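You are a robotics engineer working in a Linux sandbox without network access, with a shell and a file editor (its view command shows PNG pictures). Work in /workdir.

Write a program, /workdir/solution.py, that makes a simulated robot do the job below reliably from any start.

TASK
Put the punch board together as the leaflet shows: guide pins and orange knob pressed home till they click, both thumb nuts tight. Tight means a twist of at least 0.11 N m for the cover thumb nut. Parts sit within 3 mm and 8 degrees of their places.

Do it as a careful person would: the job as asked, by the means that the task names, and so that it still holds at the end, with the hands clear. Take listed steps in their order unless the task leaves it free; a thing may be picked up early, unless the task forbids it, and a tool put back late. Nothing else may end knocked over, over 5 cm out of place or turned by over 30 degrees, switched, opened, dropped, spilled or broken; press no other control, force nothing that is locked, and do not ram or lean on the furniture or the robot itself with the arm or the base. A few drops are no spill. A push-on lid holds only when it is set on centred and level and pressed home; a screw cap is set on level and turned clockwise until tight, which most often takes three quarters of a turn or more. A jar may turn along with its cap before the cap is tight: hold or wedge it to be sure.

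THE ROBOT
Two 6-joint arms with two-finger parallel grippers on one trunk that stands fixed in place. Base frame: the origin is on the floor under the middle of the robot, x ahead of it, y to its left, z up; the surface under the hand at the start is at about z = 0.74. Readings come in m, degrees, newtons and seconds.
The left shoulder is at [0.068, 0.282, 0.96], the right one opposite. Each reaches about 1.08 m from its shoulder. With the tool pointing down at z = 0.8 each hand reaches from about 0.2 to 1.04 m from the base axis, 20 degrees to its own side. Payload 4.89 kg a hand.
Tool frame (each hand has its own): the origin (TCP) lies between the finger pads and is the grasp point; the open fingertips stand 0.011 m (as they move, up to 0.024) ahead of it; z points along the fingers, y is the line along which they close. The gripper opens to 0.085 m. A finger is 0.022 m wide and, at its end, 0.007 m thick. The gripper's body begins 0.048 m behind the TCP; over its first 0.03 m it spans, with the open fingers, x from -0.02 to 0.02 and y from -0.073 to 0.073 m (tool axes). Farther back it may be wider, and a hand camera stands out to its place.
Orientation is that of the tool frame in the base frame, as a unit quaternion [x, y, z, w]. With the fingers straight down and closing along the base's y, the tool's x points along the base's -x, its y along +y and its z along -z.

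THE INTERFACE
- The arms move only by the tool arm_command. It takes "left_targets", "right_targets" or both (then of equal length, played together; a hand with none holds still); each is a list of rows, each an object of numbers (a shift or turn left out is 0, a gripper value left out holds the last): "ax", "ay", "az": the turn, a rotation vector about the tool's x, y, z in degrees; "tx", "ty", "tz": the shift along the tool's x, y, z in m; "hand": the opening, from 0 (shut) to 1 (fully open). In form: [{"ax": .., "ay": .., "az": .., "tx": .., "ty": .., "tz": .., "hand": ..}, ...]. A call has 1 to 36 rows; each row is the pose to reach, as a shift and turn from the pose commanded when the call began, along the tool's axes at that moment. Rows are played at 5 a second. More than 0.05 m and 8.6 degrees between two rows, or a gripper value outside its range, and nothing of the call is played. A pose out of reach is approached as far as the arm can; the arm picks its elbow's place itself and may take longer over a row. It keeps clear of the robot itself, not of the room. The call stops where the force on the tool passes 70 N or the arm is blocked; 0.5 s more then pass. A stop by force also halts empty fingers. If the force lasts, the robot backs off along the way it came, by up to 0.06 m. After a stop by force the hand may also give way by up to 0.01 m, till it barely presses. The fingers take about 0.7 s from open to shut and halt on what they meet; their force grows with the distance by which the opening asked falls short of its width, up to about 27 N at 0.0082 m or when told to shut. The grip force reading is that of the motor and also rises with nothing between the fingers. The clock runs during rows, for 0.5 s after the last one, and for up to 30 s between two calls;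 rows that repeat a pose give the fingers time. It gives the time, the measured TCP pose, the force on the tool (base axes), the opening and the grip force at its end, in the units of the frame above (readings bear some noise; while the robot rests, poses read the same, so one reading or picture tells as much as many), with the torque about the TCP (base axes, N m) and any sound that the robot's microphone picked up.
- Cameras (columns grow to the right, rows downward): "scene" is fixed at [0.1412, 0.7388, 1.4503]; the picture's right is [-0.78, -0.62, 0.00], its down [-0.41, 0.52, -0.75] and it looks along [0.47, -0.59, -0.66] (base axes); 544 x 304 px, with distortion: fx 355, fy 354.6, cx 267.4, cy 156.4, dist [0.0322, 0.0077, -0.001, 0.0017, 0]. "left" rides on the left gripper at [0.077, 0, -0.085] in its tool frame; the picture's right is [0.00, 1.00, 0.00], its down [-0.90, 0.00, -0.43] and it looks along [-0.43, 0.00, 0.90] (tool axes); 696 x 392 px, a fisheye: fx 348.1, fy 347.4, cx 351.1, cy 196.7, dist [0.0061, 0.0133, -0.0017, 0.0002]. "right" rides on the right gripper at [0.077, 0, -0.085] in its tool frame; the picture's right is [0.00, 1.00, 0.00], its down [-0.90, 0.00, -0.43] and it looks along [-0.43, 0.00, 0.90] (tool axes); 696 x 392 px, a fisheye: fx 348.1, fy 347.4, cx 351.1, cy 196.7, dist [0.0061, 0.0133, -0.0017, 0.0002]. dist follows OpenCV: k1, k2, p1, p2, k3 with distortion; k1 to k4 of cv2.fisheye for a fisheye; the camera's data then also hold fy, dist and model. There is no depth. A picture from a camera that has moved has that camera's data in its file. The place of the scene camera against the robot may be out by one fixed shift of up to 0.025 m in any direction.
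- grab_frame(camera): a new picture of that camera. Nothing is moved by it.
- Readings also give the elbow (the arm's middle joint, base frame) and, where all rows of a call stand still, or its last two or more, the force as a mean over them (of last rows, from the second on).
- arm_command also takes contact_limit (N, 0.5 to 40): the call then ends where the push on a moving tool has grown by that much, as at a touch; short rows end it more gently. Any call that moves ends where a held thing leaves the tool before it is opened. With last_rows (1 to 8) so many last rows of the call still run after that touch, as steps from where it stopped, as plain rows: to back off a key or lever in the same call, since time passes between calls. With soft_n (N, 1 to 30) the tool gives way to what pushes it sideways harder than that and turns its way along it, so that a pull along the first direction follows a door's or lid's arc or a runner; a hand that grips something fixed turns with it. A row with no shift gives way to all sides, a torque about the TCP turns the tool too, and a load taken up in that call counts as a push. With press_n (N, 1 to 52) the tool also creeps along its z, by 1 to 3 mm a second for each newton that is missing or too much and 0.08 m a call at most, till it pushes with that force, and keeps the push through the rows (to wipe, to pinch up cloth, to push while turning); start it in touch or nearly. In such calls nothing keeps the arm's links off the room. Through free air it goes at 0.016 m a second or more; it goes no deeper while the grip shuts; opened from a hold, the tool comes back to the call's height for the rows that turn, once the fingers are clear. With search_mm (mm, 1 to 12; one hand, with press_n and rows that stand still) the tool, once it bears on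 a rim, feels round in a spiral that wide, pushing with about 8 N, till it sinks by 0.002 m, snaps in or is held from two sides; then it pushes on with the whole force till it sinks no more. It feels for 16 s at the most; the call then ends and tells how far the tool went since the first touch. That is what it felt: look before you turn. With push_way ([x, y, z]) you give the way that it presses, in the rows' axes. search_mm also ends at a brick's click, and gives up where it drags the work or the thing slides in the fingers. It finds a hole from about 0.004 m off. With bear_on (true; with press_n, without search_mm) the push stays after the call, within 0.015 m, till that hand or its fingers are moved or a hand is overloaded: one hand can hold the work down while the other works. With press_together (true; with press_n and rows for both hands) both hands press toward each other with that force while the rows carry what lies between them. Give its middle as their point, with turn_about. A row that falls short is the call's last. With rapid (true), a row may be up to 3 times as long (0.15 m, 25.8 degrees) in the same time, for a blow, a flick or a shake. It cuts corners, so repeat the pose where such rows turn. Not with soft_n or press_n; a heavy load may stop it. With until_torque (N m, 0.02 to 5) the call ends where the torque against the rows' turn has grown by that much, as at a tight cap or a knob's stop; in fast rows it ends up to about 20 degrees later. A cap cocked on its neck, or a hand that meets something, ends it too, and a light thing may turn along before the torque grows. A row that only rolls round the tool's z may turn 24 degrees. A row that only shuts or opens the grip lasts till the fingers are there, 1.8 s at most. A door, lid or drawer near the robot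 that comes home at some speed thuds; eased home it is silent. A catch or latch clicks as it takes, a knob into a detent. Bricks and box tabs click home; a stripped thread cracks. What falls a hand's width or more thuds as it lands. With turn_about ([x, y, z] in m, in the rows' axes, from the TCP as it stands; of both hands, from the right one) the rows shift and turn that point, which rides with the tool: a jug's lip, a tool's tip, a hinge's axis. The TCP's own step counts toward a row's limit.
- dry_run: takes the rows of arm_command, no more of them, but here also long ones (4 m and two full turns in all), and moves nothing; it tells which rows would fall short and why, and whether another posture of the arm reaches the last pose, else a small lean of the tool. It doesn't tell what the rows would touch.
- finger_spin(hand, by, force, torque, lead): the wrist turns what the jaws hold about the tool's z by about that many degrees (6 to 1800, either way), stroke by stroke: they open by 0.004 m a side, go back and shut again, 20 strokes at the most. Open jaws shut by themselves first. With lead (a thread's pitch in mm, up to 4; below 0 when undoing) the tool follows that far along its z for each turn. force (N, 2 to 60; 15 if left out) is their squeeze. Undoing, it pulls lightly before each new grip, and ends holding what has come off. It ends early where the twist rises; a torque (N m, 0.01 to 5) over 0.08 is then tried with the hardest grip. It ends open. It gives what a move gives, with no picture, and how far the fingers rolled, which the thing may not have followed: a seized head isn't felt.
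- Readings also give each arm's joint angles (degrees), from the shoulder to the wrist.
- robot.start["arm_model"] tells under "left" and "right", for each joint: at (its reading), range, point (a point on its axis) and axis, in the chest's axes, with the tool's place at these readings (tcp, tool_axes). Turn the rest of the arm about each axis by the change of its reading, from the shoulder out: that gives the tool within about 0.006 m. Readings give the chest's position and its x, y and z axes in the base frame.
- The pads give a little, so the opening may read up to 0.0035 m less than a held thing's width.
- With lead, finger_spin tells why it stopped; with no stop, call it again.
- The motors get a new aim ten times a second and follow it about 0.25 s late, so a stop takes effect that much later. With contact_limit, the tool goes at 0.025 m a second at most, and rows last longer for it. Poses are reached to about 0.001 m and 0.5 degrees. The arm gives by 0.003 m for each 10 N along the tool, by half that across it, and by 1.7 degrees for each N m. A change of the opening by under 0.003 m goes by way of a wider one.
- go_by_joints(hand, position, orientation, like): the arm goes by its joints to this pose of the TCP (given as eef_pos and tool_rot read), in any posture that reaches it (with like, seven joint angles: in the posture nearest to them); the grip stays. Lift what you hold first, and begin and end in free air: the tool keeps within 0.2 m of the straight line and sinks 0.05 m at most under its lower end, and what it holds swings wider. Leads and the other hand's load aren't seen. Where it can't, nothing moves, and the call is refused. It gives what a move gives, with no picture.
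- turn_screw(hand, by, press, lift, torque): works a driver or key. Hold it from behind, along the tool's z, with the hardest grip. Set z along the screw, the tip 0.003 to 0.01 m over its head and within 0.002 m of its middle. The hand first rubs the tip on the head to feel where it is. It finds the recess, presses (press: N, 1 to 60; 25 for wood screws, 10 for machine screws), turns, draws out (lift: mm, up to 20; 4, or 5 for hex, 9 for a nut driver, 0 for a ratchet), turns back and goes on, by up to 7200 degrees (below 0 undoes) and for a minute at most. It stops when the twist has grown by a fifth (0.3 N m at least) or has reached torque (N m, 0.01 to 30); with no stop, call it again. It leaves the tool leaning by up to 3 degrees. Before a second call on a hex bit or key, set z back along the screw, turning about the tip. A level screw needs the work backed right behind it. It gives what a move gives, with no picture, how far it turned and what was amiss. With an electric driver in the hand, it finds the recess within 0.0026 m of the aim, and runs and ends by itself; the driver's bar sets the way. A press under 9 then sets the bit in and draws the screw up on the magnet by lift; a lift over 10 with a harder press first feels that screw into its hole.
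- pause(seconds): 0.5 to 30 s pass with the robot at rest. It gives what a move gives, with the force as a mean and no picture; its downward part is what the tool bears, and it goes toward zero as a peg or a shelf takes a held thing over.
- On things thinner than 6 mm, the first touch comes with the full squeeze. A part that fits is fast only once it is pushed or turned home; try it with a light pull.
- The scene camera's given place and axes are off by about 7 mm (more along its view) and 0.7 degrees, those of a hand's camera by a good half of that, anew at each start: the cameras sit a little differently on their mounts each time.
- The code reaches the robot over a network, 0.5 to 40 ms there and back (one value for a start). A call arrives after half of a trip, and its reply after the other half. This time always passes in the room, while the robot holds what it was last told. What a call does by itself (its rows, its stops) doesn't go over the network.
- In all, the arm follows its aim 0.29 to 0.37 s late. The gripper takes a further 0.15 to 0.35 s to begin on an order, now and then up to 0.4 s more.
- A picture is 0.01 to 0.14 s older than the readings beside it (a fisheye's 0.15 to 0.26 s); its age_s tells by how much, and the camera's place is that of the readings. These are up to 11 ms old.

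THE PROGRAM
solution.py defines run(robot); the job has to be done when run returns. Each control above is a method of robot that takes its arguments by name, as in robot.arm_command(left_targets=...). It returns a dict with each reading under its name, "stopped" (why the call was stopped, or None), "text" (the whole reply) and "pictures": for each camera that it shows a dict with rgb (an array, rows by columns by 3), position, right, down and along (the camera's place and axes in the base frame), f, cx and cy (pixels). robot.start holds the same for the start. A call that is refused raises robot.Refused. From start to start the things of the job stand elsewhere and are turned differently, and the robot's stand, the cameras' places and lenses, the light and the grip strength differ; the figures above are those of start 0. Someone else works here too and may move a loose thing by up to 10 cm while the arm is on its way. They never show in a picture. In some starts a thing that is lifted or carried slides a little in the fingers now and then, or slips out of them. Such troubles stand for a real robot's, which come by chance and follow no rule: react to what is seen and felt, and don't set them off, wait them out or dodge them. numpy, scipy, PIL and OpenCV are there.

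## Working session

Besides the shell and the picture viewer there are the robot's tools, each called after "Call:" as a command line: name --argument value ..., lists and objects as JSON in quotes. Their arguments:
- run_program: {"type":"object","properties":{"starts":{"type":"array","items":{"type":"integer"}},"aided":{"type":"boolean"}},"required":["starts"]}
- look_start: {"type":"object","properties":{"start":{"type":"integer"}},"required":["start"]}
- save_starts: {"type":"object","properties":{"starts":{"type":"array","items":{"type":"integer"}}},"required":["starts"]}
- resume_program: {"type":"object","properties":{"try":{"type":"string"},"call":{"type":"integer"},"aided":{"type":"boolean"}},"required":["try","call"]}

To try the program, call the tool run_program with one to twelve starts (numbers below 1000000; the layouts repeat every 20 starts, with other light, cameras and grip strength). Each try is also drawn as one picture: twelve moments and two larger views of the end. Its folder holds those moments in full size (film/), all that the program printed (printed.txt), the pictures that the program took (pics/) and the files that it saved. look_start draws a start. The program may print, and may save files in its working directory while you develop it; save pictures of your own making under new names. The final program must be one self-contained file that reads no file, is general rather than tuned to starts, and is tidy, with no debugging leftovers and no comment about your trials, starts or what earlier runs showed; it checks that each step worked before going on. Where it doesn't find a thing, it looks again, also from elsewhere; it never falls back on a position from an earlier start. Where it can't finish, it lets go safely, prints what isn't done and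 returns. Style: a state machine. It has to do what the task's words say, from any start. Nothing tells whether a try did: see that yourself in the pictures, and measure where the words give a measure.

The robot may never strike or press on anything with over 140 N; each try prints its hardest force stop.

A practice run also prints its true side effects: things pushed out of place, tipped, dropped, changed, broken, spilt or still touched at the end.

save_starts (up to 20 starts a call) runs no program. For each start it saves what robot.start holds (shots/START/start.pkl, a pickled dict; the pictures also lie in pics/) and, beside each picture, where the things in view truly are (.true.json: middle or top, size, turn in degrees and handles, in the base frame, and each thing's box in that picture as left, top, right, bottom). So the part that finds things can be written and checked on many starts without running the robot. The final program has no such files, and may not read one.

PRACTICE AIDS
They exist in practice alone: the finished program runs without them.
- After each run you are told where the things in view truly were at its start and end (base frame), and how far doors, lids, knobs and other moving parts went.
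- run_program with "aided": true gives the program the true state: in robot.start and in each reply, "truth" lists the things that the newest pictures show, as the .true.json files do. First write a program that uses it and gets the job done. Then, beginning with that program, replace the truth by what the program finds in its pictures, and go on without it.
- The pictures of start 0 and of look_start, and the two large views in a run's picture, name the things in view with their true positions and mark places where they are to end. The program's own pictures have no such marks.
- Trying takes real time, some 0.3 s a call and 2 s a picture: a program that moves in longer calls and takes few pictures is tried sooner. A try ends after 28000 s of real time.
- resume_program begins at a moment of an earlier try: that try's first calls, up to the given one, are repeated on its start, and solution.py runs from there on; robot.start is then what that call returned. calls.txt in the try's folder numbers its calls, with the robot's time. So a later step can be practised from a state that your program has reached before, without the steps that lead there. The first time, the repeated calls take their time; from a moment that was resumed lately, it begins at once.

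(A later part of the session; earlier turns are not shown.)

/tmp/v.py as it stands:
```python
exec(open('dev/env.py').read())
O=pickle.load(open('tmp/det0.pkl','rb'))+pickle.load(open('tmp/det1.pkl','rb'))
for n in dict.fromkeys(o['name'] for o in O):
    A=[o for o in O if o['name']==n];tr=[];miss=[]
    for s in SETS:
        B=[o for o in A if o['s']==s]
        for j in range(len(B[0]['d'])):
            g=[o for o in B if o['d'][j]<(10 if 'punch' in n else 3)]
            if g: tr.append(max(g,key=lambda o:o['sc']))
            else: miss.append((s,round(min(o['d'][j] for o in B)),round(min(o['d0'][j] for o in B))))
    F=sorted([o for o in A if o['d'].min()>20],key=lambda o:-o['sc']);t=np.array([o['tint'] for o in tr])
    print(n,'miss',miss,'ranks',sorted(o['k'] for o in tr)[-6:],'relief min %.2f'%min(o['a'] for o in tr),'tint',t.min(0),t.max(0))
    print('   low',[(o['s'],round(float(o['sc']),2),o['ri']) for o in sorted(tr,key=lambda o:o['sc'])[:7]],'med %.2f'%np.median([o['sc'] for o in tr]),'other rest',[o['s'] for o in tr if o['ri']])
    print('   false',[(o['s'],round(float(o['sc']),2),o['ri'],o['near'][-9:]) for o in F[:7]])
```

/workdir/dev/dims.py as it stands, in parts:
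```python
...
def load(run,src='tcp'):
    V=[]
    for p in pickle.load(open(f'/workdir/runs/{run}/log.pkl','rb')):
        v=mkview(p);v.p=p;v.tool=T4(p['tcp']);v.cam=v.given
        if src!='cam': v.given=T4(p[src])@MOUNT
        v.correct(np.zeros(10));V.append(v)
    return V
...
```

```bash
cd /workdir; ls shots | head -30; ls shots/2/pics; python3 -c "
import json
d=json.load(open('shots/2/pics/000_scene.true.json'))
print(json.dumps(d)[:6000])"; cat src/b_shapes.py
```

```text
0
1
10
11
12
13
14
15
16
17
18
19
2
3
4
5
6
7
8
9
000_left.json
000_left.png
000_left.true.json
000_right.json
000_right.png
000_right.true.json
000_scene.json
000_scene.png
000_scene.true.json
{"time_s": 0.0, "things": [{"name": "punch board base", "centre": [0.725, 0.015, 0.772], "size": [0.26, 0.188, 0.064], "yaw": 95.0, "tilt": 0, "foot_top_z": [0.74, 0.804], "box": [245, 163, 359, 213]}, {"name": "die block", "centre": [0.532, 0.414, 0.747], "size": [0.048, 0.048, 0.015], "yaw": -2.0, "tilt": 0, "foot_top_z": [0.74, 0.755], "box": [253, 271, 299, 300]}, {"name": "coil spring", "centre": [0.65, 0.32, 0.753], "size": [0.012, 0.012, 0.014], "yaw": -131.0, "tilt": 0, "foot_top_z": [0.746, 0.76], "box": [250, 230, 256, 239]}, {"name": "inch fence", "centre": [0.844, 0.439, 0.749], "size": [0.103, 0.026, 0.01], "yaw": 152.0, "tilt": 4, "foot_top_z": [0.74, 0.758], "box": [119, 218, 141, 245]}, {"name": "coil spring", "centre": [0.692, 0.217, 0.753], "size": [0.012, 0.012, 0.014], "yaw": 37.0, "tilt": 0, "foot_top_z": [0.746, 0.76], "box": [265, 207, 271, 215]}, {"name": "centimetre fence", "centre": [0.87, 0.312, 0.745], "size": [0.103, 0.026, 0.01], "yaw": 99.0, "tilt": 0, "foot_top_z": [0.74, 0.75], "box": [151, 198, 194, 220]}, {"name": "notch punch", "centre": [0.828, -0.475, 0.751], "size":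 [0.044, 0.039, 0.036], "yaw": 156.0, "tilt": 36, "foot_top_z": [0.725, 0.777], "box": [346, 139, 361, 148]}, {"name": "head cover", "centre": [0.795, -0.215, 0.761], "size": [0.124, 0.052, 0.034], "yaw": -80.0, "tilt": 4, "foot_top_z": [0.74, 0.782], "box": [310, 148, 340, 167]}, {"name": "brown scoring stylus", "centre": [0.763, -0.369, 0.8], "size": [0.012, 0.012, 0.107], "yaw": -90.0, "tilt": 0, "foot_top_z": [0.746, 0.853], "box": [355, 122, 360, 148]}, {"name": "guide pin", "centre": [0.625, 0.42, 0.765], "size": [0.006, 0.006, 0.038], "yaw": -90.0, "tilt": 0, "foot_top_z": [0.746, 0.784], "box": [223, 242, 227, 259]}, {"name": "guide pin", "centre": [0.625, 0.37, 0.765], "size": [0.006, 0.006, 0.038], "yaw": -90.0, "tilt": 0, "foot_top_z": [0.746, 0.784], "box": [244, 231, 247, 247]}, {"name": "cover thumb nut", "centre": [0.59, -0.417, 0.751], "size": [0.022, 0.022, 0.014], "yaw": 173.0, "tilt": 90, "foot_top_z": [0.737, 0.764], "box": [411, 155, 420, 161]}, {"name": "cover thumb nut", "centre": [0.653, -0.475, 0.747], "size": [0.022, 0.022, 0.014], "yaw": 86.0, "tilt": 0, "foot_top_z": [0.74, 0.754], "box": [398, 151, 405, 156]}, {"name": "orange push knob", "centre": [0.532, -0.086, 0.753], "size": [0.03, 0.03, 0.026], "yaw": -174.0, "tilt": 0, "foot_top_z": [0.74, 0.766], "box": [390, 182, 404, 196]}, {"name": "first punch parts board", "centre": [0.695, 0.325, 0.749], "size": [0.26, 0.24, 0.018], "yaw": -90.0, "tilt": 0, "foot_top_z": [0.74, 0.758], "box": [134, 198, 324, 289]}, {"name": "second punch parts board", "centre": [0.678, -0.274, 0.754], "size": [0.26, 0.24, 0.028], "yaw": -90.0, "tilt": 0, "foot_top_z": [0.74, 0.768], "box": [312, 147, 424, 185]}]}
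# ---------------------------------------------------------------- the things of the job

TABLE = 740.0
DOWN = turn(y=180)
CAMERA = shift(77, 0, -85) @ turn(y=-25.5) @ turn(z=90)


def base_shape():
    plate, pocket = box(-129.8, 129.8, -93.9, 93.9), box(-25, 25, 18.9, 68.9)
    s = Shape(3).solid(plate, 0, 4.6).frame(plate, 0, 10).outline(pocket, 10).outline(pocket, 4.6)
    for side in (box(-129.8, -25, -93.9, 93.9), box(25, 129.8, -93.9, 93.9),
                 box(-26, 26, -93.9, 18.9), box(-26, 26, 68.9, 93.9)):
        s.solid(side, 0, 10)
    for x in (-50, 50):
        s.rod(x, 55, 3, 10, 62, False).ring(x, 55, 10, 3).ring(x, 55, 64, 1.4)
    for x in (-117, 117):
        s.rod(x, 55, 3, 10, 16, False).ring(x, 55, 10, 3)
    for x in -25.4 * np.arange(1, 5):
        s.line((x, -64, 10), (x, 13, 10), LIGHT_LINE).ring(x, -71.1, 10, 3.9, LIGHT_LINE)
    s.line((8, 12, 10), (94, -74, 10), DARK_LINE).line((-129, 16, 10), (129, 16, 10))
    return s.prism(box(102.2, 121.8, 73.2, 92.8), 10, 32).ring(112, 83, 32, 7.2)


def die_shape():
    plate, block = box(-23.9, 23.9, -23.9, 23.9), box(-23.9, 23.9, -2, 23.9)
    s = Shape().solid(plate, 0, 4.9).solid(block, 0, 14.8)
    s.outline(plate, 0.5).outline(box(-23.9, 23.9, -23.9, -2), 4.9).outline(block, 14.8)
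    for side in (-1, 1):
        for y, low, high in ((-23.9, 0.5, 4.9), (-2, 4.9, 14.8), (23.9, 0.5, 14.8)):
            s.line((23.9 * side, y, low), (23.9 * side, y, high))
        s.ring(13 * side, 10.9, 14.8, 3.5).line((0, -17.3, 4.9), (14.2 * side, -2, 4.9))
    return s


def punch_shape():
    s = Shape().prism(box(-22, 22, -10.6, 11), 19.1, 29).prism(box(-15, 15, -27.8, -10.6), 19.1, 29)
    s.prism([(0, -26.8), (12.9, -13.4), (-12.9, -13.4)], 0, 19.1).rod(0, -14.9, 5, 29, 35)
    return s.ring(0, -14.9, 35.5, 3.6).ring(-13, 0, 29, 3.7).ring(13, 0, 29, 3.7)


def cover_shape():
    s = Shape(2).frame(box(-62, 62, -25.9, 25.9), 30, 33.3).ring(0, -4.9, 33.3, 16.7)
    for side in (box(-62, -14, -25.9, 25.9), box(14, 62, -25.9, 25.9), box(-15, 15, -25.9, -19), box(-15, 15, 9, 25.9)):
        s.solid(side, 30, 33.3)
    s.prism(box(-38, 38, 23, 25.9), 0.9, 30).prism(box(-38, 38, -25.9, -23), 0.9, 30)
    for x in (-50, 50):
        s.prism(box(x - 11.7, x + 11.7, -1.7, 21.7), 0, 30).ring(x, 10, 33.3, 4.55)
    return s


def fence_shape():
    return Shape(2).prism(box(-51.3, 51.3, -12.8, 12.8), 0, 9.7).ring(-28.5, 0, 9.7, 4.05).ring(38.5, 0, 9.7, 3.85)


def pin_shape():
    return Shape(shiny=True).rod(0, 0, 3, 2, 35.5, False).ring(0, 0, 0, 1.5).ring(0, 0, 37.5, 1.5)


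def spring_shape():
    return Shape(1).rod(0, 0, 5.8, 0.3, 13.5).ring(0, 0, 0.3, 4.5).ring(0, 0, 13.5, 4.5)


def nut_shape():
    s = Shape().rod(0, 0, 9, 0, 3).rod(0, 0, 11, 3, 13).ring(0, 0, 14, 10)
    return s.ring(0, 0, 0, 3.3).ring(0, 0, 14, 3.3)


def knob_shape():
    return Shape().rod(0, 0, 15, 0, 21.4).rod(0, 0, 13.1, 21.4, 25, False).ring(0, 0, 25, 13.1).ring(0, 0, 0, 5.4)


def stylus_shape():
    s = Shape(2).rod(0, 0, 6, 0, 72, False).rod(0, 0, 1.1, 92, 103, False)
    return s.ring(0, 0, 0, 6).ring(0, 0, 91, 3).ring(0, 0, 105, 2.2)


def leaflet_shape():
    s = Shape(6).solid(box(-210, 210, -4, 300), -4, 0).solid(box(-210, 210, 75, 225), -130, 0)
    s.outline(box(-210, 210, 0, 300), 0)
    for y in (8, 95, 182, 269):
        s.line((-201.5, y, 0), (201.5, y, 0), DARK_LINE)
    for x, low in ((-201.5, 8), (-100.7, 8), (0, 95), (100.7, 95), (201.5, 8)):
        s.line((x, low, 0), (x, 269, 0), DARK_LINE)
    return s


def board_shape(stands=(), blocks=()):
    s = Shape(4).prism(box(-130, 130, -120, 120), 0, 6)
    s.spacing = 1.5
    for x, y, half, top, bore in stands:
        s.prism(box(x - half, x + half, y - half, y + half), 6, top).ring(x, y, top, bore)
    for outline, top in blocks:
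        s.prism(outline, 6, top)
    return s


def fingertips(width):
    """How far the fingertips stand ahead of the TCP."""
    return np.sqrt(57.15 ** 2 - (width / 2 - 5.7) ** 2) - 32.8


@cache
def hand_shape(width, whole=True):
    """The fingers at an opening and, if whole, the gripper's body, the camera and the wrist too."""
    s, y, tip = Shape(5), width / 2, fingertips(width)
    for half, inner, outer, low, high in ((11, y, y + 7.5, tip - 38, tip), (7.5, y + 7, y + 14, tip - 42, tip - 7),
                                          (19.5, y, y + 32, tip - 58, tip - 42),
                                          (19.5, 0.6 * y, min(73, y + 48), -60, tip - 55)):
        s.prism(box(-half, half, inner, outer), low, high).prism(box(-half, half, -outer, -inner), low, high)
    if whole:
        s.spacing = 15
        s.prism(box(-20, 20, -73, 73), -78, -48).prism(box(-38, 38, -60, 60), -145, -78)
        s.prism(box(30, 100, -24, 24), -125, -72).rod(0, 0, 48, -300, -145)
    return s
```

```bash
cd /workdir; cat runs/019_start122/printed.txt; ls runs/019_start122/pics | tail -40; tail -45 runs/019_start122/calls.txt | cut -c1-200; cat dev/devlog.py
```

```text
The punch board is put together.
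543_right.json
543_right.png
545_right.json
545_right.png
547_right.json
547_right.png
551_left.json
551_left.png
557_left.json
557_left.png
568_left.json
568_left.png
573_left.json
573_left.png
576_left.json
576_left.png
591_left.json
591_left.png
593_left.json
593_left.png
596_right.json
596_right.png
598_right.json
598_right.png
601_right.json
601_right.png
608_right.json
608_right.png
617_right.json
617_right.png
619_right.json
619_right.png
622_left.json
622_left.png
624_left.json
624_left.png
626_left.json
626_left.png
628_left.json
628_left.png
532 1440.3 s arm_command
533 1441.6 s arm_command
534 1442.8 s arm_command
535 1444.2 s arm_command
536 1446.0 s arm_command
537 1449.7 s arm_command
538 1449.8 s grab_frame
539 1452.7 s arm_command
540 1452.7 s grab_frame
541 1458.7 s arm_command
542 1461.9 s arm_command
543 1462.0 s grab_frame
544 1464.8 s arm_command
545 1464.9 s grab_frame
546 1467.9 s arm_command
547 1469.8 s arm_command
548 1469.8 s grab_frame
549 1475.1 s arm_command
550 1476.7 s arm_command
551 1478.5 s arm_command
552 1480.3 s arm_command
553 1485.5 s arm_command
554 1490.6 s arm_command
555 1490.6 s grab_frame
556 1492.8 s arm_command
557 1496.0 s arm_command
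558 1499.1 s arm_command
559 1500.8 s arm_command
560 1502.2 s arm_command
561 1504.0 s arm_command
562 1506.3 s arm_command
563 1506.3 s grab_frame
564 1510.9 s arm_command
565 1511.0 s grab_frame
566 1515.7 s arm_command
567 1519.8 s arm_command
568 1519.8 s grab_frame
569 1522.7 s arm_command
570 1522.7 s grab_frame
571 1527.0 s arm_command
572 1527.1 s grab_frame
573 1530.0 s arm_command
574 1530.0 s grab_frame
575 1538.2 s arm_command
576 1539.8 s arm_command
import pickle,time
np.set_printoptions(suppress=True,linewidth=250,precision=2)
_LOG=[];_VIEWS=[];_TRUTH=[];_ST=dict(t=0,n=0,t0=time.time())
def ps(p): return 'None' if p is None else '(%.1f %.1f %.1f | %.1f %.1f %.1f)'%(*p[:3,3],*Rotation.from_matrix(p[:3,:3]).as_euler('ZYX',degrees=True))
def log(*a):
    s='[%d t%.0f v%d] '%(_ST['n'],_ST['t'],len(_VIEWS))+' '.join(ps(x) if getattr(x,'shape',0)==(4,4) else '%.2f'%x if isinstance(x,(float,np.floating)) else str(x) for x in a)
    if _ST.get('echo'): print(s)
    elif _ST.get('live'): open('log.txt','a').write(s+'\n')
def devnote(arm,r):
    _ST['t']=r.get('t',0)
    if r is not arm.robot.start:
        _ST['n']+=1;_ST['live']=1;open('replies.txt','a').write('#%d %s\n'%(_ST['n'],' | '.join(l for l in r['text'].split('\n') if not l.startswith(('chest','left_' if arm.side=='right' else 'right_','truth')) and 'elbow' not in l and 'allow a turn' not in l and 'angles' not in l)))
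def devview(arm,v):
    v.n=len(_VIEWS);v.width=arm.width;v.t=_ST['t'];v.state=_ST.get('state')
    d=dict(v.__dict__);d['rgb']=cv2.imencode('.png',v.rgb)[1];d['blind']=cv2.imencode('.png',v.blind)[1];d['truth']=_ST.get('truth');d.pop('novelty',0);_VIEWS.append(d)
def devwrap(robot):
    g=robot.grab_frame;_ST['truth']=robot.start.get('truth');_ST['live']=1
    class W:
        start=dict({'arm_model':{'left':{'point':[[.06,.42,0]]},'right':{'point':[[.06,-.42,0]]}}},**(robot.start if 'left_eef_pos' in robot.start else robot.pause(seconds=.5)))
        def __getattr__(s,k): return getattr(robot,k)
        def grab_frame(s,**k):
            r=g(**k);_ST['n']+=1;_ST['truth']=r.get('truth');return r
    return W()
def devsave(c):
    log('real',time.time()-_ST['t0'],'cpu',time.process_time())
    pickle.dump(dict(views=_VIEWS,mounts={a.side:a.mount for a in c.arms},snaps=_TRUTH),open('dump.pkl','wb'))


_KEY={'die':'die b','spring':'spring','notch':'notch','inch':'inch f','centim':'centim','head':'head','thumb':'thumb','knob':'knob','pin':'guide','stylus':'stylus'}
def devtruth(p,near):
    k=[_KEY[k] for k in _KEY if k in p.name][0];tr=[t for t in _ST.get('truth') or [] if k in t['name']]
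    if not tr: return ''
    t=min(tr,key=lambda t:np.linalg.norm(np.array(t['centre'])*1000-near[:3,3]));return 'TRUE %s tilt %s z %s'%((np.array(t['centre'])*1000).round(),t['tilt'],t['foot_top_z'])
_RESUME=None
def devstate(j,state):
    _ST['state']=state.__name__;log('STATE',state.__name__,j.part.name if j.part else '')
    simple=lambda o:{k:v for k,v in o.__dict__.items() if v is None or isinstance(v,(np.ndarray,int,float,bool,str,np.bool_))}
    ev=[j.base,j.leaflet,*j.boards,*j.parts]
    _TRUTH.append(dict(n=_ST['n'],v=len(_VIEWS),state=state.__name__,things=[simple(t) for t in ev],job=simple(j),arms=[p.arm and p.arm.side for p in j.parts],mounts=[a.mount for a in j.arms],openings=[a.opening for a in j.arms],
        part=j.part and j.parts.index(j.part),held=bool(j.held),way=j.way and tuple(j.way._replace(arm=j.way.arm.side))))
def devrestore(j,s):
    A={a.side:a for a in j.arms};j.__dict__.update(s['job'])
    for t,d in zip([j.base,j.leaflet,*j.boards,*j.parts],s['things']): t.__dict__.update({k:v for k,v in d.items() if k!='seat'})
    for p,a in zip(j.parts,s['arms']): p.arm=A.get(a)
    for a,m,o in zip(j.arms,s['mounts'],s['openings']): a.mount=m;a.opening=o
    j.part=None if s['part'] is None else j.parts[s['part']];j.held=j.part if s['held'] else None
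    if s['way']: j.way=Plan(*s['way']);j.way=j.way._replace(arm=A[j.way.arm])
    return getattr(j,s['state'])
def devresume(j,state):
    if not _RESUME: return state
    s=min(pickle.loads(_RESUME),key=lambda r:abs(r[0]-j.robot.start['t']))[1];_ST['n']=s['n'];return devrestore(j,s)

def devtight(j): pass
```

View /workdir/runs/019_start122/film.png

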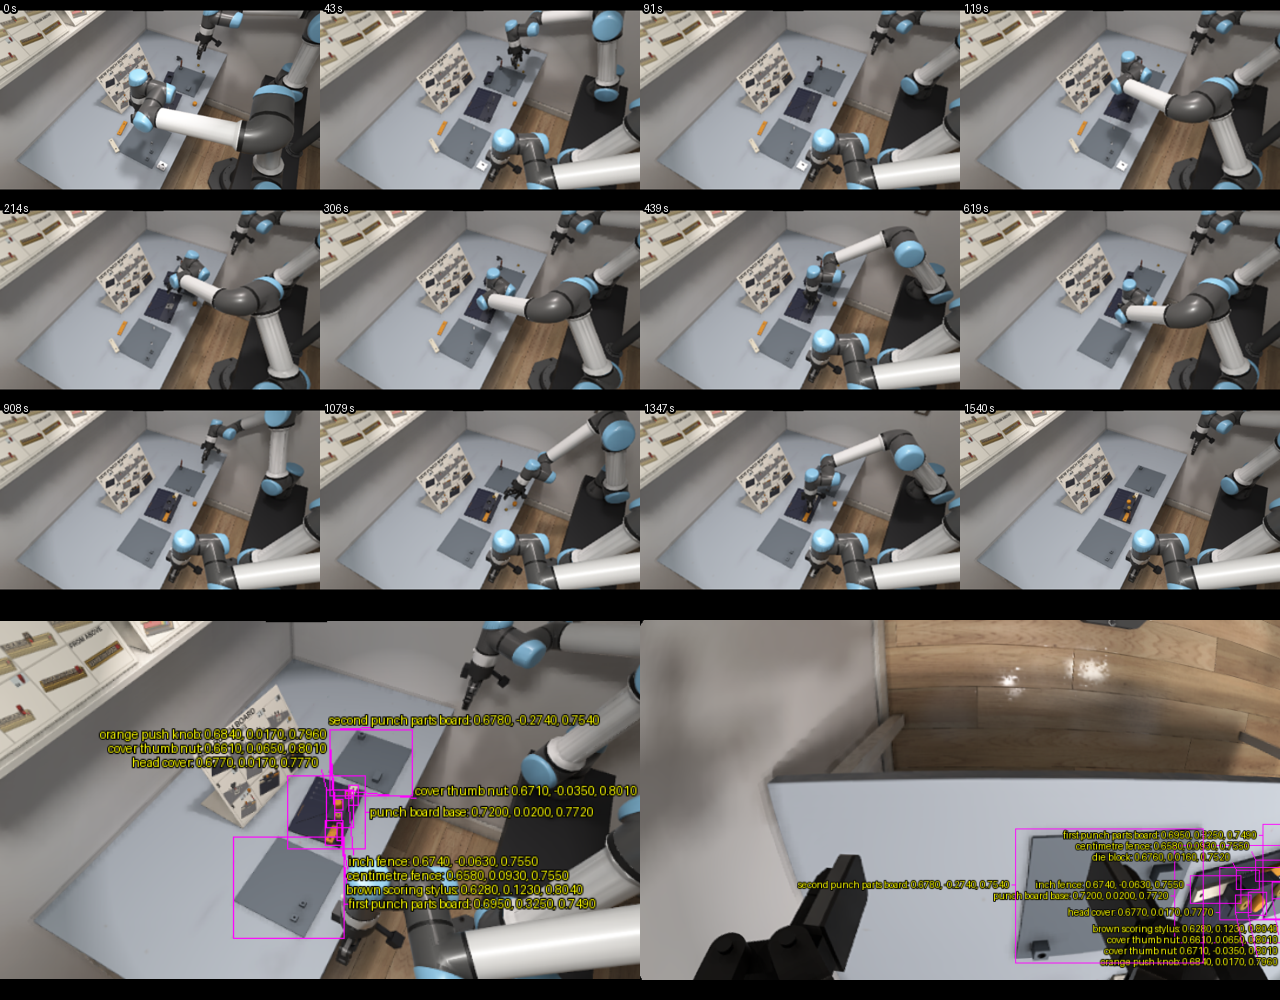

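```bash
cd /workdir; cat runs/019_start122/calls.txt | tail -5; cat tmp/v.py; cat dev/mont.py; ls runs/019_start122/film; grep -n -A70 "STATE locate orange" runs/018_start112/log.txt | cut -c1-220 | head -120
```

```text
572 1527.1 s grab_frame
573 1530.0 s arm_command
574 1530.0 s grab_frame
575 1538.2 s arm_command
576 1539.8 s arm_command
exec(open('dev/env.py').read())
run=sys.argv[1];c=np.array(eval(sys.argv[2]),float);r=int(sys.argv[3]);ns=list(map(int,sys.argv[4:]))
V,T,D=dump(run,min(ns),max(ns)+1);V=[V[n-min(ns)] for n in ns]
ims=[cv2.resize(crop(v.rgb,v.project(c),r,400/2/r,.6),(400,400)) for v in V]
while len(ims)%4 and len(ims)>4: ims.append(0*ims[0])
cv2.imwrite('tmp/a.png',np.vstack([np.hstack(ims[i:i+4]) for i in range(0,len(ims),4)])[...,::-1])
import sys;sys.path.insert(0,'/workdir/dev')
from lib0 import *
def mont(ims,cols,path='/workdir/tmp/a.png'):
    h=max(i.shape[0] for i in ims);w=max(i.shape[1] for i in ims)
    ims=[np.pad(i if i.ndim==3 else np.dstack([i]*3),((0,h-i.shape[0]),(0,w-i.shape[1]),(0,0))) for i in ims]
    while len(ims)%cols: ims.append(np.zeros_like(ims[0]))
    cv2.imwrite(path,np.vstack([np.hstack(ims[i:i+cols]) for i in range(0,len(ims),cols)])[...,::-1])
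def crop(im,c,r,k,g=1):
    rx_,ry_=(r,r) if np.isscalar(r) else r
    M=np.array([[k,0,-(c[0]-rx_)*k],[0,k,-(c[1]-ry_)*k]],float)
    o=cv2.warpAffine(im,M,(int(2*rx_*k),int(2*ry_*k)),flags=cv2.INTER_CUBIC)
    return (255*(o/255.)**g).astype(np.uint8)
def ortho(c,o,R,xr,yr,res,g=0.6,grid=10):
    X,Y=np.meshgrid(np.arange(xr[0],xr[1],res),np.arange(yr[1],yr[0],-res))
    P=np.array(o)+np.stack([X,Y,0*X],-1)/1000@R.T;uv=c.proj(P).astype(np.float32)
    im=cv2.remap(c.rgb,uv[...,0],uv[...,1],cv2.INTER_CUBIC);im=(255*(im/255.)**g).astype(np.uint8)
    if grid:
        for x in range(int(np.ceil(xr[0]/grid))*grid,xr[1],grid):
            cv2.putText(im,str(x),(int((x-xr[0])/res)-8,10),0,0.35,(0,255,0))
            for y in range(int(np.ceil(yr[0]/grid))*grid,yr[1],grid):
                cv2.circle(im,(round((x-xr[0])/res),round((yr[1]-y)/res)),1,(0,255,0),-1)
                cv2.putText(im,str(y),(0,int((yr[1]-y)/res)+3),0,0.35,(0,255,0))
    return im
00_0s.png
01_43s.png
02_91s.png
03_119s.png
04_214s.png
05_306s.png
06_439s.png
07_619s.png
08_908s.png
09_1079s.png
10_1347s.png
11_1540s.png
415:[514 t1360 v162] STATE locate orange knob
416-[518 t1368 v164]    rec orange knob (546.8 -494.7 743.7 | -0.9 -13.7 -0.4) 0.56 [ 0.36  0.8  -0.22] 2.00 0 0
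417-[518 t1368 v164]    flat (542.4 -493.5 740.0 | -106.9 0.0 0.0) 0.33 False
418-[522 t1376 v166]    rec orange knob (546.9 -494.6 743.6 | 0.7 -13.4 -0.3) 0.58 [ 0.38  0.85 -0.24] 2.22 0 0
419-[522 t1376 v166]    flat (542.3 -493.8 740.0 | -106.9 0.0 0.0) 0.31 False
420-[522 t1376 v166] located (546.9 -494.6 743.6 | 0.7 -13.4 -0.3) [ 544.01 -494.54  755.8 ] False TRUE [ 544. -495.  756.] tilt 13 z [0.739, 0.773]
421-[522 t1376 v166] STATE pick orange knob
422-[522 t1376 v166] plan True 1.48 right hold (-0.7 0.0 37.3 | -0.0 -4.0 180.0) pick (538.9 -494.5 780.1 | 179.2 9.4 180.0) put (706.7 -66.9 820.7 | -167.2 -4.0 180.0) 44 0
423-[525 t1386 v167] hover (547.3 -494.5 743.7 | 0.4 -13.9 -0.7) 0.61 0.45
424-[526 t1388 v167] down (-0.2 -0.1 0.7 | -0.2 0.0 0.0) [-0.4 -0.3 -0.2]
425-[526 t1388 v167] STATE grasp orange knob
426-[527 t1390 v167] gripped 30.20 [-0.03  0.03  0.15]
427-[528 t1392 v167] STATE carry orange knob
428-[528 t1392 v167]    route 37 [793. 793. 793. 793. 794. 794. 795. 799. 799. 798. 835. 843. 843.] 10.53
429-[532 t1403 v168] slide False [ 0.   -0.02  0.  ] [ 0. -0.  0.] 0.43 w 30.20 expect [707.04 -66.76 817.51] TRUE [707. -67. 818.] tilt 1 z [0.805, 0.831]
430-[532 t1403 v168] base (666.0 -70.2 739.8 | -86.0 0.0 0.0) 0.85
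431-[532 t1403 v168] STATE insert orange knob
432-[535 t1410 v168] home 1.79 [ 0.19 -0.05] [-0.3 -0.6  1.9]
433-[535 t1410 v168] STATE snap orange knob
434-[536 t1412 v168]    pressed 12 [706.3 -67.1 820.1] [-2.62 -0.87 10.6 ] True
435-[538 t1415 v168] snap 0.49 [0.59 0.05] [ 0.16  0.2  -1.09] True
436-[539 t1415 v169] base (666.1 -70.0 739.8 | -86.0 0.0 0.0) 0.87
437-[540 t1417 v169] STATE release orange knob
438-[543 t1422 v169] STATE check orange knob
439-[547 t1427 v171] base (666.1 -69.8 739.8 | -86.0 0.0 0.0) 0.85
440-[547 t1427 v171]    seat orange knob (0.7 39.4 44.0 | -0.0 -0.4 3.6) 0.66 [1.63 0.33 3.59] False TRUE [705. -68. 796.] tilt 3 z [0.782, 0.811]
441-[547 t1427 v171] STATE next_part orange knob
442-[547 t1427 v171] STATE locate stylus
443-[551 t1436 v173]    rec stylus (762.3 -494.0 746.1 | -89.3 -0.4 -0.3) 0.59 [ 0.18  0.07 -0.89] 1.51 0 0
444-[551 t1436 v173] located (762.5 -493.8 746.0 | -93.0 -0.3 -0.1) [ 762.66 -493.54  798.54] True TRUE [ 763. -493.  800.] tilt 0 z [0.746, 0.853]
445-[551 t1436 v173] STATE pick stylus
446-[551 t1436 v173] plan True 0.33 right hold (0.0 -0.0 72.3 | -0.0 0.0 180.0) pick (762.7 -493.4 818.4 | 163.2 -0.1 -179.7) put (756.7 -175.7 822.1 | -165.9 0.0 180.0) 26 0
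447-[554 t1441 v174] hover (762.5 -493.3 746.0 | -93.0 -0.1 -0.3) 0.63 0.46
448-[555 t1446 v174] down (0.3 0.3 0.5 | -0.3 -0.1 -0.1) [ 0.5 -0.7 -0.4]
449-[555 t1446 v174] STATE grasp stylus
450-[556 t1448 v174] gripped 12.00 [-0.16 -0.13 -0.05]
451-[557 t1450 v174] STATE carry stylus
452-[557 t1450 v174]    route 26 [851. 830. 823. 823. 823. 823. 823. 823. 855.] 10.95
453-[559 t1457 v174] INJECT 18 25
454-[560 t1460 v174] STATE recover stylus
455-[562 t1463 v174] STATE search stylus
456-[574 t1475 v180]    stand stylus (762.9 -493.3 746.0 | -93.0 0.0 0.1) 0.09
457-[574 t1475 v180]    rec stylus (854.9 -266.1 745.7 | -120.5 -13.1 90.0) 0.77 [ 0.34  0.22 -0.87] 1.86 0 0
458-[574 t1475 v180] found stylus (854.9 -266.1 745.7 | -120.5 -13.1 90.0) 0.77
459-[574 t1475 v180] STATE locate stylus
460-[578 t1482 v182]    rec stylus (855.0 -265.9 745.7 | -120.8 -13.9 90.9) 0.73 [ 0.26  0.16 -0.68] 2.00 0 0
461-[578 t1482 v182]    flat (854.7 -265.9 746.0 | -120.4 -0.0 90.0) 0.70 True
462-[578 t1482 v182]    rec stylus (854.7 -265.9 746.0 | -120.4 -0.0 90.0) 0.70 [ 0.25  0.16 -0.66] 2.00 0 0
463-[578 t1482 v182] located (854.7 -265.9 746.0 | -120.4 -0.0 90.0) [ 809.44 -239.32  746.  ] True TRUE [ 810. -240.  746.] tilt 90 z [0.739, 0.753]
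464-[578 t1482 v182] STATE pick stylus
465-[578 t1482 v182] plan True 6.25 right hold (-21.6 0.0 56.1 | -0.0 -52.0 180.0) pick (806.3 -237.5 767.6 | 149.6 38.0 180.0) put (771.8 -191.2 805.9 | 134.2 -52.0 180.0) 26 0
466-[581 t1492 v183] hover (854.7 -266.2 745.6 | -120.6 -0.0 89.6) 0.57 0.53
467-[582 t1494 v183] down (0.2 0.2 0.5 | -0.1 0.1 -0.2) [-0.1  0.7  0. ]
468-[582 t1494 v183] STATE grasp stylus
469-[583 t1496 v183] gripped 11.90 [-0.05 -0.11  0.07]
470-[584 t1497 v183] STATE carry stylus
471-[584 t1497 v183]    route 14 [780. 796. 808. 829. 842.] 9.15
472-[587 t1502 v184] slide False [-0.79  0.    0.61] [-0.  0. -0.] 0.51 w 11.90 expect [ 756.34 -176.15  836.65] TRUE [ 756. -176.  836.] tilt 0 z [0.783, 0.89]
473-[587 t1502 v184] base (666.3 -70.4 739.8 | -86.1 0.0 0.0) 0.73
474-[587 t1502 v184] STATE insert stylus
475-[590 t1510 v184] home 1.75 [-0.13  0.45] [-0.3 -0.2  0.3]
476-[590 t1510 v184] STATE release stylus
477-[593 t1515 v184] STATE check stylus
478-[597 t1522 v186] base (666.0 -70.0 739.8 | -86.0 0.0 0.0) 0.78
479-[597 t1522 v186]    seat stylus (112.8 83.1 10.1 | -0.0 -0.2 0.0) 0.75 [0.6  0.15 0.2 ] False TRUE [ 757. -176.  804.] tilt 0 z [0.75, 0.857]
480-[597 t1522 v186] STATE next_part stylus
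481-[597 t1522 v186] STATE inspect stylus
482-[605 t1536 v190] base (666.0 -70.1 739.8 | -86.0 0.0 0.0) 0.74
483-[605 t1536 v190]    final inch fence 0.78 [ 0.78 -0.09  1.66]
484-[605 t1536 v190]    final centimetre fence 0.80 [ 0.63 -0.02  0.89]
485-[605 t1536 v190]    final head cover 0.54 [ 0.84 -0.05  0.33]
```

```bash
cd /workdir; python3 build.py; wc -l solution.py; cat src/g_find.py src/h_plan.py
```

```text
2041 solution.py
# ---------------------------------------------------------------- finding things

LEVEL = (5, 5, 0.01, 0.01, 0.01, 5)
LOOSE = (5, 5, 5, 12, 12, 12)
NEAR = (4, 2.5, 1.5)
GLIMPSED, SEEN = 0.41, 0.48


def best_views(views, point, count):
    """The views that show a point from nearest and most from above."""
    showing = [view for view in views if view.shows(view.project(point), 15)]
    return sorted(showing, key=lambda view: np.square(view.eye - point).sum() / (view.eye - point)[2])[:count]


def tint(shape, pose, views):
    """A shape's colour against the table's: the logs of red / green, of green / blue and of the brightness."""
    inside = apply(pose, np.vstack([k * c + (1 - k) * c.mean(0) for c in shape.corners for k in (0.35, 0.7)]))
    colours = [np.zeros(3)]
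    for view in views:
        pixels = view.project(inside)
        colours.append(np.log((sample(view.rgb, pixels[None])[0][view.shows(pixels)] + 8) / (view.grey + 8)))
    red, green, blue = np.vstack(colours).mean(0)
    return np.array([red - green, green - blue, green])


class Finder(Cell):
    """Finds the things in views of the table."""

    def guess_base(self, views):
        return Relief(views, (400, -400), (1100, 400), 3).search(self.base.shape, UPRIGHT, 3)

    def follow_base(self, views):
        """Moves the base and what is built on it to where the views show it. Tells whether they do."""
        hiding = [part for part in self.parts if part.pose is not None]
        views = best_views(views, self.base.middle, 6) or views
        pose, score = fit(self.base.shape, self.base.pose, views, LEVEL, others=hiding)
        if score < 0.66:
            anew = best_fit(self.base.shape, self.guess_base(views), views, LEVEL, others=hiding)
            pose, score = anew if anew[1] > score + 0.1 else (pose, score)
        log('base', pose, score)  #DEV
        if score > SEEN:
            self.move_base(pose)
        return score > SEEN

    def move_base(self, pose):
        for part in self.parts:
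            if part.done:
                part.pose = pose @ inv(self.base.pose) @ part.pose
        self.base.pose = pose

    def find_leaflet(self, views):
        shape, (x, y) = self.leaflet.shape, self.base.pose[:2, 3]
        relief, fits = Relief(views, (x + 80, y - 300), (x + 400, y + 300), 4), [(None, 0.3)]
        for guess in relief.search(shape, shift(z=5) @ turn(z=-90) @ turn(x=60), 3, 80):
            near = best_views(views, guess[:3, 3], 6)
            pose = fit(shape, guess, near, LEVEL)[0]
            fits.append(best_fit(shape, [pose @ shift(x=x) for x in range(-96, 97, 8)], near, LEVEL, (8, 4, 2)))
        self.leaflet.pose = max(fits, key=lambda f: f[1])[0]
        log('leaflet', *max(fits, key=lambda f: f[1]))  #DEV

    def find_boards(self, views):
        guesses = Relief(views, (400, -700), (1100, 700), 4).search(board_shape(), UPRIGHT, 3, 180)
        for board in self.boards:
            fits = [best_fit(board.shape, (pose, pose @ turn(z=180)), best_views(views, pose[:3, 3], 6), LEVEL)
                    for pose in guesses]
            log(board.name, *[x for f in fits for x in f])  #DEV
            board.pose = max([(board.pose, 0.55), *fits], key=lambda f: f[1])[0]

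    def has_moved(self, board, views):
        """Whether the views should show the board where it was, and don't."""
        shown = board.pose is not None and sum(Trace(view, board.shape, board.pose).share for view in views) > 0.5
        return shown and fit(board.shape, board.pose, views, LEVEL, others=self.things(self.leaflet))[1] < 0.12

    def mask_known(self, views, *but):
        """Marks the leaflet and the edges of the other known things in the views."""
        known = self.things(self.leaflet, *but)
        for view in views:
            for thing in known:
                trace, stroke = Trace(view, thing.shape, thing.pose, known), thing.shape.stroke
                view.explain(apply(thing.pose, trace.points), stroke * trace.tangents @ thing.pose[:3, :3].T)
            if self.leaflet.pose is not None:
                view.mask(self.leaflet.shape, self.leaflet.pose, 1)
        return views

    def lies_free(self, part, pose, terrain):
        """Whether the part could lie there: on something, and not within something."""
        middle, skin = apply(pose, [part.shape.middle]), apply(pose, part.shape.skin)
        larger = [thing for thing in self.things(part) if thing.shape.radius >= part.shape.radius or not thing.done]
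        return (skin[:, 2].min() > TABLE - 7 and terrain.clearance(skin) < 12 and
                all(thing.shape.distances(apply(inv(thing.pose), middle)).min() > 1.5 for thing in larger))

    def around(self, part, point, distance=90):
        """The things that may hide a part."""
        return [thing for thing in self.things(part, self.leaflet)
                if thing.shape.distances(apply(inv(thing.pose), [point])).min() < distance]

    def credit(self, part, pose, score, views):
        """A fit's score; less if the part hardly shows, lies sunk in something or is of another colour."""
        colour, others = tint(part.shape, pose, views), self.around(part, apply(pose, part.shape.middle), 40)
        shown = sum(Trace(view, part.shape, pose, others).share for view in views) / max(1, 0.45 * len(views))
        sunk = max([0] + [-1 - thing.shape.distances(apply(inv(thing.pose) @ pose, part.shape.skin)).min()
                          for thing in others if abs(pose[2, 2]) < 0.96])
        log('   rec', part.name, pose, score, colour, shown, sunk, part.doubts(pose))  #DEV
        if np.all((part.tints[0] < colour) & (colour < part.tints[1])):
            return (score + part.likeness(pose, views)) * min(1, shown) - 0.03 * sunk - 0.06 * part.doubts(pose)
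        return 0.0

    def recognise(self, part, pose, views):
        """The pose near this one that fits the views best, and how far it can be believed."""
        middle = apply(pose, part.shape.middle)
        others = self.around(part, middle, 40)

        def best_of(*guesses):
            return best_fit(part.shape, guesses, views, LOOSE, others=others)

        pose, score = best_of(pose, *(part.turned(pose, by) for by in part.doubles))
        if score > 0.25:
            steps = np.vstack([np.diag([0, 0, 4, 14, 14, 0])[2:5] * way for way in (1, -1)])
            pose, score = best_of(pose, *(about(middle, nudge(step)) @ pose for step in steps))
            pose, score = best_of(pose, *(part.turned(pose, by) for by in part.doubles))
        return pose, self.credit(part, pose, score, views)

    def free_stands(self, part):
        """The poses that the part would have in the stands that are made for it and hold no other."""
        poses = [board.pose @ shift(x, y, 6)
                 for board, stands, kind in zip(self.boards, (PIN_STANDS, [STYLUS_STAND]), (Pin, Stylus))
                 for x, y, *_ in stands if isinstance(part, kind) and board.pose is not None]
        return [pose for pose in poses if all(gap(pose, other.pose)[0] > 10 for other in self.things(part))]

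    def fit_in_stand(self, part, stand, views):
        return fit(part.shape, stand, views, (1, 1, 0.3, 1, 1, 1), NEAR, self.around(part, stand[:3, 3], 40), stand)

    def find_in_stand(self, part, views):
        for stand in self.free_stands(part):
            pose, score = self.fit_in_stand(part, stand, best_views(views, apply(stand, part.shape.middle), 5))
            log('   stand', part.name, pose, score)  #DEV
            if score > 0.3 + 0.1 * part.doubts(pose):
                return pose
        return None

    def find_lying(self, part, views, relief, enough, leaning):
        """The part's best pose anywhere. Less usual ways to lie are tried till the fit is good enough."""
        best, best_score, terrain = None, SEEN, self.terrain(part, 2)
        for rests, count in ((part.rests, 10), (part.fallen, 5), (leaning, 4 if part.round else 1)):
            fits = []
            for rest in rests:
                span = 0 if part.round and rest is UPRIGHT else 360
                guesses = relief.search(part.shape, part.resting(rest), 60, span)
                for pose in islice((p for p in guesses if self.lies_free(part, shift(z=4) @ p, terrain)), count):
                    near = best_views(views, apply(pose, part.shape.middle), 4)
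                    pose, score = fit(part.shape, pose, near, LOOSE)
                    fits.append((pose, score + part.likeness(pose, near), near))
            for pose, score, near in sorted(fits, key=lambda f: -f[1])[:6]:
                if score > best_score - 0.15:
                    pose, score = self.recognise(part, pose, near)
                    if score > best_score and self.lies_free(part, pose, terrain):
                        best, best_score = pose, score
            if best_score > enough:
                break
        log('found', part.name, best, best_score)  #DEV
        return best

    def find_parts(self, parts, views, low=(0, -780), high=(1180, 780), enough=0.58):
        """Looks for the parts on a patch of the table; most thoroughly for the first of them."""
        for part in parts:
            part.pose = None
        front = min(thing.pose[0, 3] for thing in self.things(self.leaflet, *self.parts)) - 230
        relief = Relief(self.mask_known(views), (max(low[0], front), low[1]), high, 1.5, self.things(self.leaflet))
        for part in parts:
            part.pose = self.find_in_stand(part, views)
        for part in sorted(parts, key=lambda part: -part.shape.radius):
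            if part.pose is None:
                part.pose = self.find_lying(part, views, relief, enough, part.leaning * (part is parts[0]))

    def laid_flat(self, part, pose, views):
        """The best fit among the poses near this one in which the part rests on level ground."""
        middle, small = apply(pose, part.shape.middle), isinstance(part, Spring)
        spun = pose @ turn(z=heading(pose[2, :2]) - 90) if part.round else pose
        ground = np.median(self.terrain(part).under(apply(pose, part.shape.skin)))
        offsets = ((0, 0), (1.8, 0), (-0.9, 1.6), (-0.9, -1.6)) if part.round else ((0, 0),)
        guesses = []
        for rest in part.rests + part.fallen:
            up = spun[:3, :3] @ rest[2, :3]
            up = -up if part.twin_ends and up[2] < 0 else up
            if small or angle(up, UP) < (60 if part.round else 20):
                flat = about(middle, swing(up, UP)) @ spun
                flat = shift(z=ground - apply(flat, part.shape.skin)[:, 2].min()) @ flat
                yaws = (0,) if rest is UPRIGHT else range(0, 180, 20) if small else (0, 5, -5)
                guesses += [shift(*by) @ about(middle, turn(z=yaw)) @ flat for by in offsets for yaw in yaws]
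        return best_fit(part.shape, guesses, views, LEVEL, NEAR, self.around(part, middle, 40))

    def measure(self, part, views):
        """The part's pose, how well the views show it, and whether it lies flat."""
        pose, score = self.recognise(part, part.pose, views)
        for stand in self.free_stands(part):
            if np.linalg.norm((stand - pose)[:3] @ (*part.shape.middle, 1)) < 4:
                return self.fit_in_stand(part, stand, views)[0], score, True
        fits = [self.laid_flat(part, near, views) for near in (part.pose, pose)]
        flat, flat_score = max(fits, key=lambda f: f[1])
        skin = apply(pose, part.shape.skin)
        level = self.terrain(part, 1).under(skin).max() - self.terrain(part, -1).under(skin).min() < 1
        log('   flat', flat, flat_score, level)  #DEV
        if flat is not None and flat_score > score - (0.2 if level else 0.06):
            return flat, max(score, self.credit(part, flat, flat_score, views)), True
        return pose, score, False


# ---------------------------------------------------------------- planning a grasp

Plan = namedtuple("Plan", "cost arm source hold target slack width opening", defaults=(np.inf,) + (None,) * 7)
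LEANS = (0, 4, -4, 9, -9, 15, -15, 22, -22, 30, -30, 38, -38, 45, -45, 52, -52)
ALL_LEANS = tuple(range(-165, 181, 15))


class Planner(Finder):
    """Chooses the arm and the hold that take a part from where it lies to where it is wanted."""

    def __init__(self, robot):
        super().__init__(robot)
        self.tried = []

    def seat_of(self, part):
        return (part.host or self.base).pose @ part.seat

    @staticmethod
    def hold(grip, way, floor, lying, terrain):
        """The tool's pose on a part, as deep as the floor and the terrain under its poses allow, and its weakness."""
        frame, height, width = grip
        tips = way @ shift(z=min(height / 2 + 3, 16))
        corners = [(a, side * (width / 2 + out), 0) for a in (-11, 0, 11) for side in (-1, 1) for out in (2, 13)]
        tips = shift(z=max(0, floor - apply(tips, corners)[:, 2].min())) @ tips
        for pose in lying:
            up = (pose @ tips)[2, :3] * (1, 0, 1)
            tips = tips @ shift(*up * max(0, 1.6 - terrain.clearance(apply(pose @ tips, corners))) / (up @ up + 1e-6))
        touched = apply(inv(tips) @ frame, np.outer(np.arange(-height / 2, height / 2, 0.25), UP))
        bite = 0.25 * np.sum((np.abs(touched[:, 0]) < 11) & (touched[:, 2] < 0))
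        return tips @ shift(z=-fingertips(width)), 25 / bite ** 2 if bite > 2.4 else np.inf

    def strain(self, arm, tool, rise):
        """How awkward it is for the arm to come down to a pose; infinite if it can't. What was tried counts worse."""
        tilt, raised = angle(tool[:3, 2], -UP), shift(z=rise) @ tool
        if tilt > 56 or abs(tool[2, 1]) > 0.66 or not (arm.reaches(tool) and arm.reaches(raised)):
            return np.inf
        stretch, _, roll, _ = arm.posture(raised)
        tried = sum(np.all(np.less(gap(tool, other), (6, 12))) for other in self.tried)
        return (tilt / 30) ** 2 + 4 * tool[2, 1] ** 2 + (roll / 220) ** 2 + max(0, stretch - 795) / 30 + 1.5 * tried

    def squeeze(self, arm, tool, opening, part):
        """How tight it is round the hand on its way down to a pose; infinite if it would touch something."""
        room = np.concatenate([self.clearances(arm, shift(z=z) @ tool, opening, part) for z in (0, 15)])
        return 0.5 * np.exp(-room / 2).sum() if room.min() > 0.7 else np.inf

    def easiest(self, arm, options, opening, part, bound):
        """The best of some options, each a cost, a tool pose and more, once the room round the hand is counted."""
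        best = (bound,)
        for cost, tool, *more in sorted(options, key=lambda option: option[0]):
            if cost >= best[0]:
                break
            cost += self.squeeze(arm, tool, opening, part)
            if cost < best[0]:
                best = (cost, tool, *more)
        return best if len(best) > 1 else None

    def puts(self, arm, part, hold, targets, most_slack, cost):
        """The options to put a part down. A round part that is laid on its side had best point at the robot."""
        for target, slack in product(targets, {0, most_slack / 2, most_slack}):
            tool = shift(z=slack) @ target @ hold
            averted = part.round * (1 - target[2, 2]) * max(0, target[0, 2] + 0.85)
            yield cost + slack / 6 + 3 * averted + self.strain(arm, tool, part.stroke + 5), tool, target, slack

    def plan(self, part, targets, seated, leans, asides=(0,), plays=(14, 7)):
        """The best way to one of the targets; the hand may lean, stand aside and leave more or less play."""
        best, sources, terrain = Plan(), part.equals(part.pose), self.terrain(part, 1)
        sides = (90,) if part.round else (90, -90)
        for aside, lean, grip, side in product(asides, leans, part.grips, sides):
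            way, width = grip.frame @ turn(z=side) @ turn(y=lean) @ DOWN @ shift(x=aside), grip.width
            floor = part.floor - part.slack * (abs(lean) > 25) if seated else -np.inf
            holds = [(source, *self.hold(grip, way, floor, [source] if seated else [targets[0], source], terrain))
                     for source in sources if (source @ way)[2, 2] < -0.55]
            for arm in self.arms:
                picks = [(weakness + self.strain(arm, source @ hold, 20), source @ hold, source, hold)
                         for source, hold, weakness in holds]
                for play in plays:
                    extra = abs(lean) / 100 * seated + abs(aside) / 10 + 4 / play
                    pick = self.easiest(arm, picks, width + play, part, best.cost - extra)
                    if not pick:
                        continue
                    cost, _, source, hold = pick
                    if hand_shape(round(width + 3)).distances(apply(inv(hold), part.shape.skin)).min() > 0.5:
                        puts = self.puts(arm, part, hold, targets, part.slack * seated, cost + extra)
                        put = self.easiest(arm, puts, width + 8, part, best.cost)
                        best = Plan(put[0], arm, source, hold, *put[2:], width, width + play) if put else best
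        return best

    def free_spot(self, part):
        """A level place with room for the part, as handy for both arms as there is."""
        middle, radius = np.mean([board.pose[:3, 3] for board in self.boards], 0), round(part.shape.radius)
        spots = np.array([middle + (x, y, 0) for x in range(-130, 130, 10) for y in range(-420, 421, 10)])
        spots[:, 2] = self.terrain(part, radius + 12).under(spots)
        level = (spots[:, 2] < self.terrain(part, -radius).under(spots) + 1) & (spots[:, 2] < TABLE + 8)
        room = np.hstack([thing.shape.distances(apply(inv(thing.pose), spots + 5 * UP))[:, int(thing in self.boards):]
                          for thing in self.things(part)]).min(1) - radius
        far = np.max([np.linalg.norm((spots - arm.shoulder)[:, :2], axis=1) for arm in self.arms], 0)
        away = np.linalg.norm(spots - part.middle, axis=1)
        return spots[np.argmin(1000 * ~level + 8 * np.maximum(45 - room, 0) + np.maximum(far, 800) + 0.2 * away)]

    def plan_to_seat(self, part):
        return self.plan(part, part.equals(self.seat_of(part)), True, LEANS[:1] if isinstance(part, Nut) else LEANS)

    def plan_to_table(self, part):
        """A plan to lay the part down at a handy spot: the right way up, or else as near to that as can be."""
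        ways = sorted((rest for rest in part.rests[1:] + part.fallen if rest[2, 2] < 0.7), key=lambda rest: -rest[2, 2])
        spot = shift(*self.free_spot(part))
        for asides, plays in (((0,), (14, 7)), ((0, 8, -8, 9.7, -9.7, 15, -15), (9, 4))):
            for rest in (part.rests[0], *ways):
                targets = [spot @ turn(z=yaw) @ part.resting(rest) for yaw in range(0, 360, 30)]
                if part.round and rest is not UPRIGHT:
                    targets = [target @ turn(z=90) for target in targets]
                plan = self.plan(part, targets, False, LEANS if rest[2, 2] > 0.7 else ALL_LEANS, asides, plays)
                if plan.arm:
                    return plan
        return Plan()

    def off_leaflet(self, points):
        leaflet = self.leaflet
        return np.inf if leaflet.pose is None else leaflet.shape.distances(apply(inv(leaflet.pose), points)).min(1)

    def lanes(self, part):
        """The lanes along which shut fingers can push the part: their cost, the fingertips' pose and their stroke."""
        terrain, skin = self.terrain(part), apply(part.pose, part.shape.skin)
        ground, top = terrain.under(skin).min(), skin[:, 2].max()
        room = cv2.distanceTransform(np.uint8(terrain.heights < ground + 2), cv2.DIST_L2, 5)
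        walls = [heading(thing.pose[:3, 0]) for thing in self.around(part, part.middle, 40)]
        if abs(part.pose[2, 1]) > 0.9 and not part.round:       # it stands on its edge, and is best tipped over
            frame = shift(*part.middle[:2], top - 5) @ turn(z=heading(-part.pose[:3, 2]))
            start = frame @ shift(apply(inv(frame), skin)[:, 0].min() - 14)
            yield -50, start @ turn(z=90), (top - ground + 6) * frame[:3, 0]
        for yaw, quarter, length in product([*range(0, 90, 15), *walls], range(0, 360, 90), (12, 22, 40, 70, 110, 160)):
            frame = shift(*part.middle[:2]) @ turn(z=yaw + quarter)
            if room[terrain.cells(apply(frame, [(x, 0, 0) for x in range(length)]))].min() < 1.5:
                continue
            pushed = skin + length * frame[:3, 0]
            gain = np.minimum(room[terrain.cells(pushed)], self.off_leaflet(pushed) / 2).clip(0, 22).mean()
            for aside, (spin, deep, wide) in product((0, 6, -6, 9.5, -9.5), ((90, 8, 11), (0, 11, 7.5))):
                start = frame @ shift(apply(inv(frame), skin)[:, 0].min() - deep - 6, aside)
                swept = [(x, y, 0) for x in range(-deep, length + deep + 8, 2) for y in np.linspace(-wide, wide, 5)]
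                z = terrain.under(apply(start, swept)).max() + 0.8
                z = max(z, ground + (1.6 if spin else 3.6))
                if z < top - 0.7:
                    cost = abs(length - 40) / 30 + abs(aside) / 3 + 30 / wide + 8 / (top - z) - gain
                    yield cost, shift(z=z) @ start @ turn(z=spin), (length + 6) * frame[:3, 0]

    def plan_to_shove(self, part):
        """The arm, and the poses between which its shut fingers push the part to where it has more room."""
        best, lanes = Plan(), sorted(self.lanes(part), key=lambda lane: lane[0])
        for (cost, tips, stroke), spin, lean, arm in product(lanes[:60], (0, 180), (0, 12, 25), self.arms):
            start = about(tips[:3, 3], shift(z=lean / 4.5) @ turn(y=-lean)) @ tips @ turn(z=spin) @ DOWN
            poses = [shift(*share * stroke) @ start @ shift(z=-fingertips(0)) for share in np.linspace(0, 1, 7)]
            cost += lean / 2 + 4 * self.strain(arm, poses[0], 20) + self.strain(arm, poses[-1], 20)
            if cost < best.cost and all(self.clearances(arm, pose, 0, part).min() > 0.4 for pose in poses):
                best = Plan(cost, arm, poses[0], target=poses[-1])
        return best.arm, best.source, best.target

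    def plan_from_above(self, part, tool, opening, leans):
        """The arm, and the pose turned about the part's axis or leaning a little, that is easiest to come down to."""
        best, pivot = Plan(), apply(part.pose, (0, 0, part.shape.skin[:, 2].max()))
        tools = [about(pivot, turn(z=yaw) @ turn(y=lean)) @ tool for yaw in range(0, 360, 30) for lean in leans]
        for arm in self.arms:
            options = [(self.strain(arm, tool, 10) + 0.3 * (arm is not part.arm), tool) for tool in tools]
            found = self.easiest(arm, options, opening, part, best.cost)
            if found:
                best = Plan(found[0], arm, target=found[1])
        return best.arm, best.target
```

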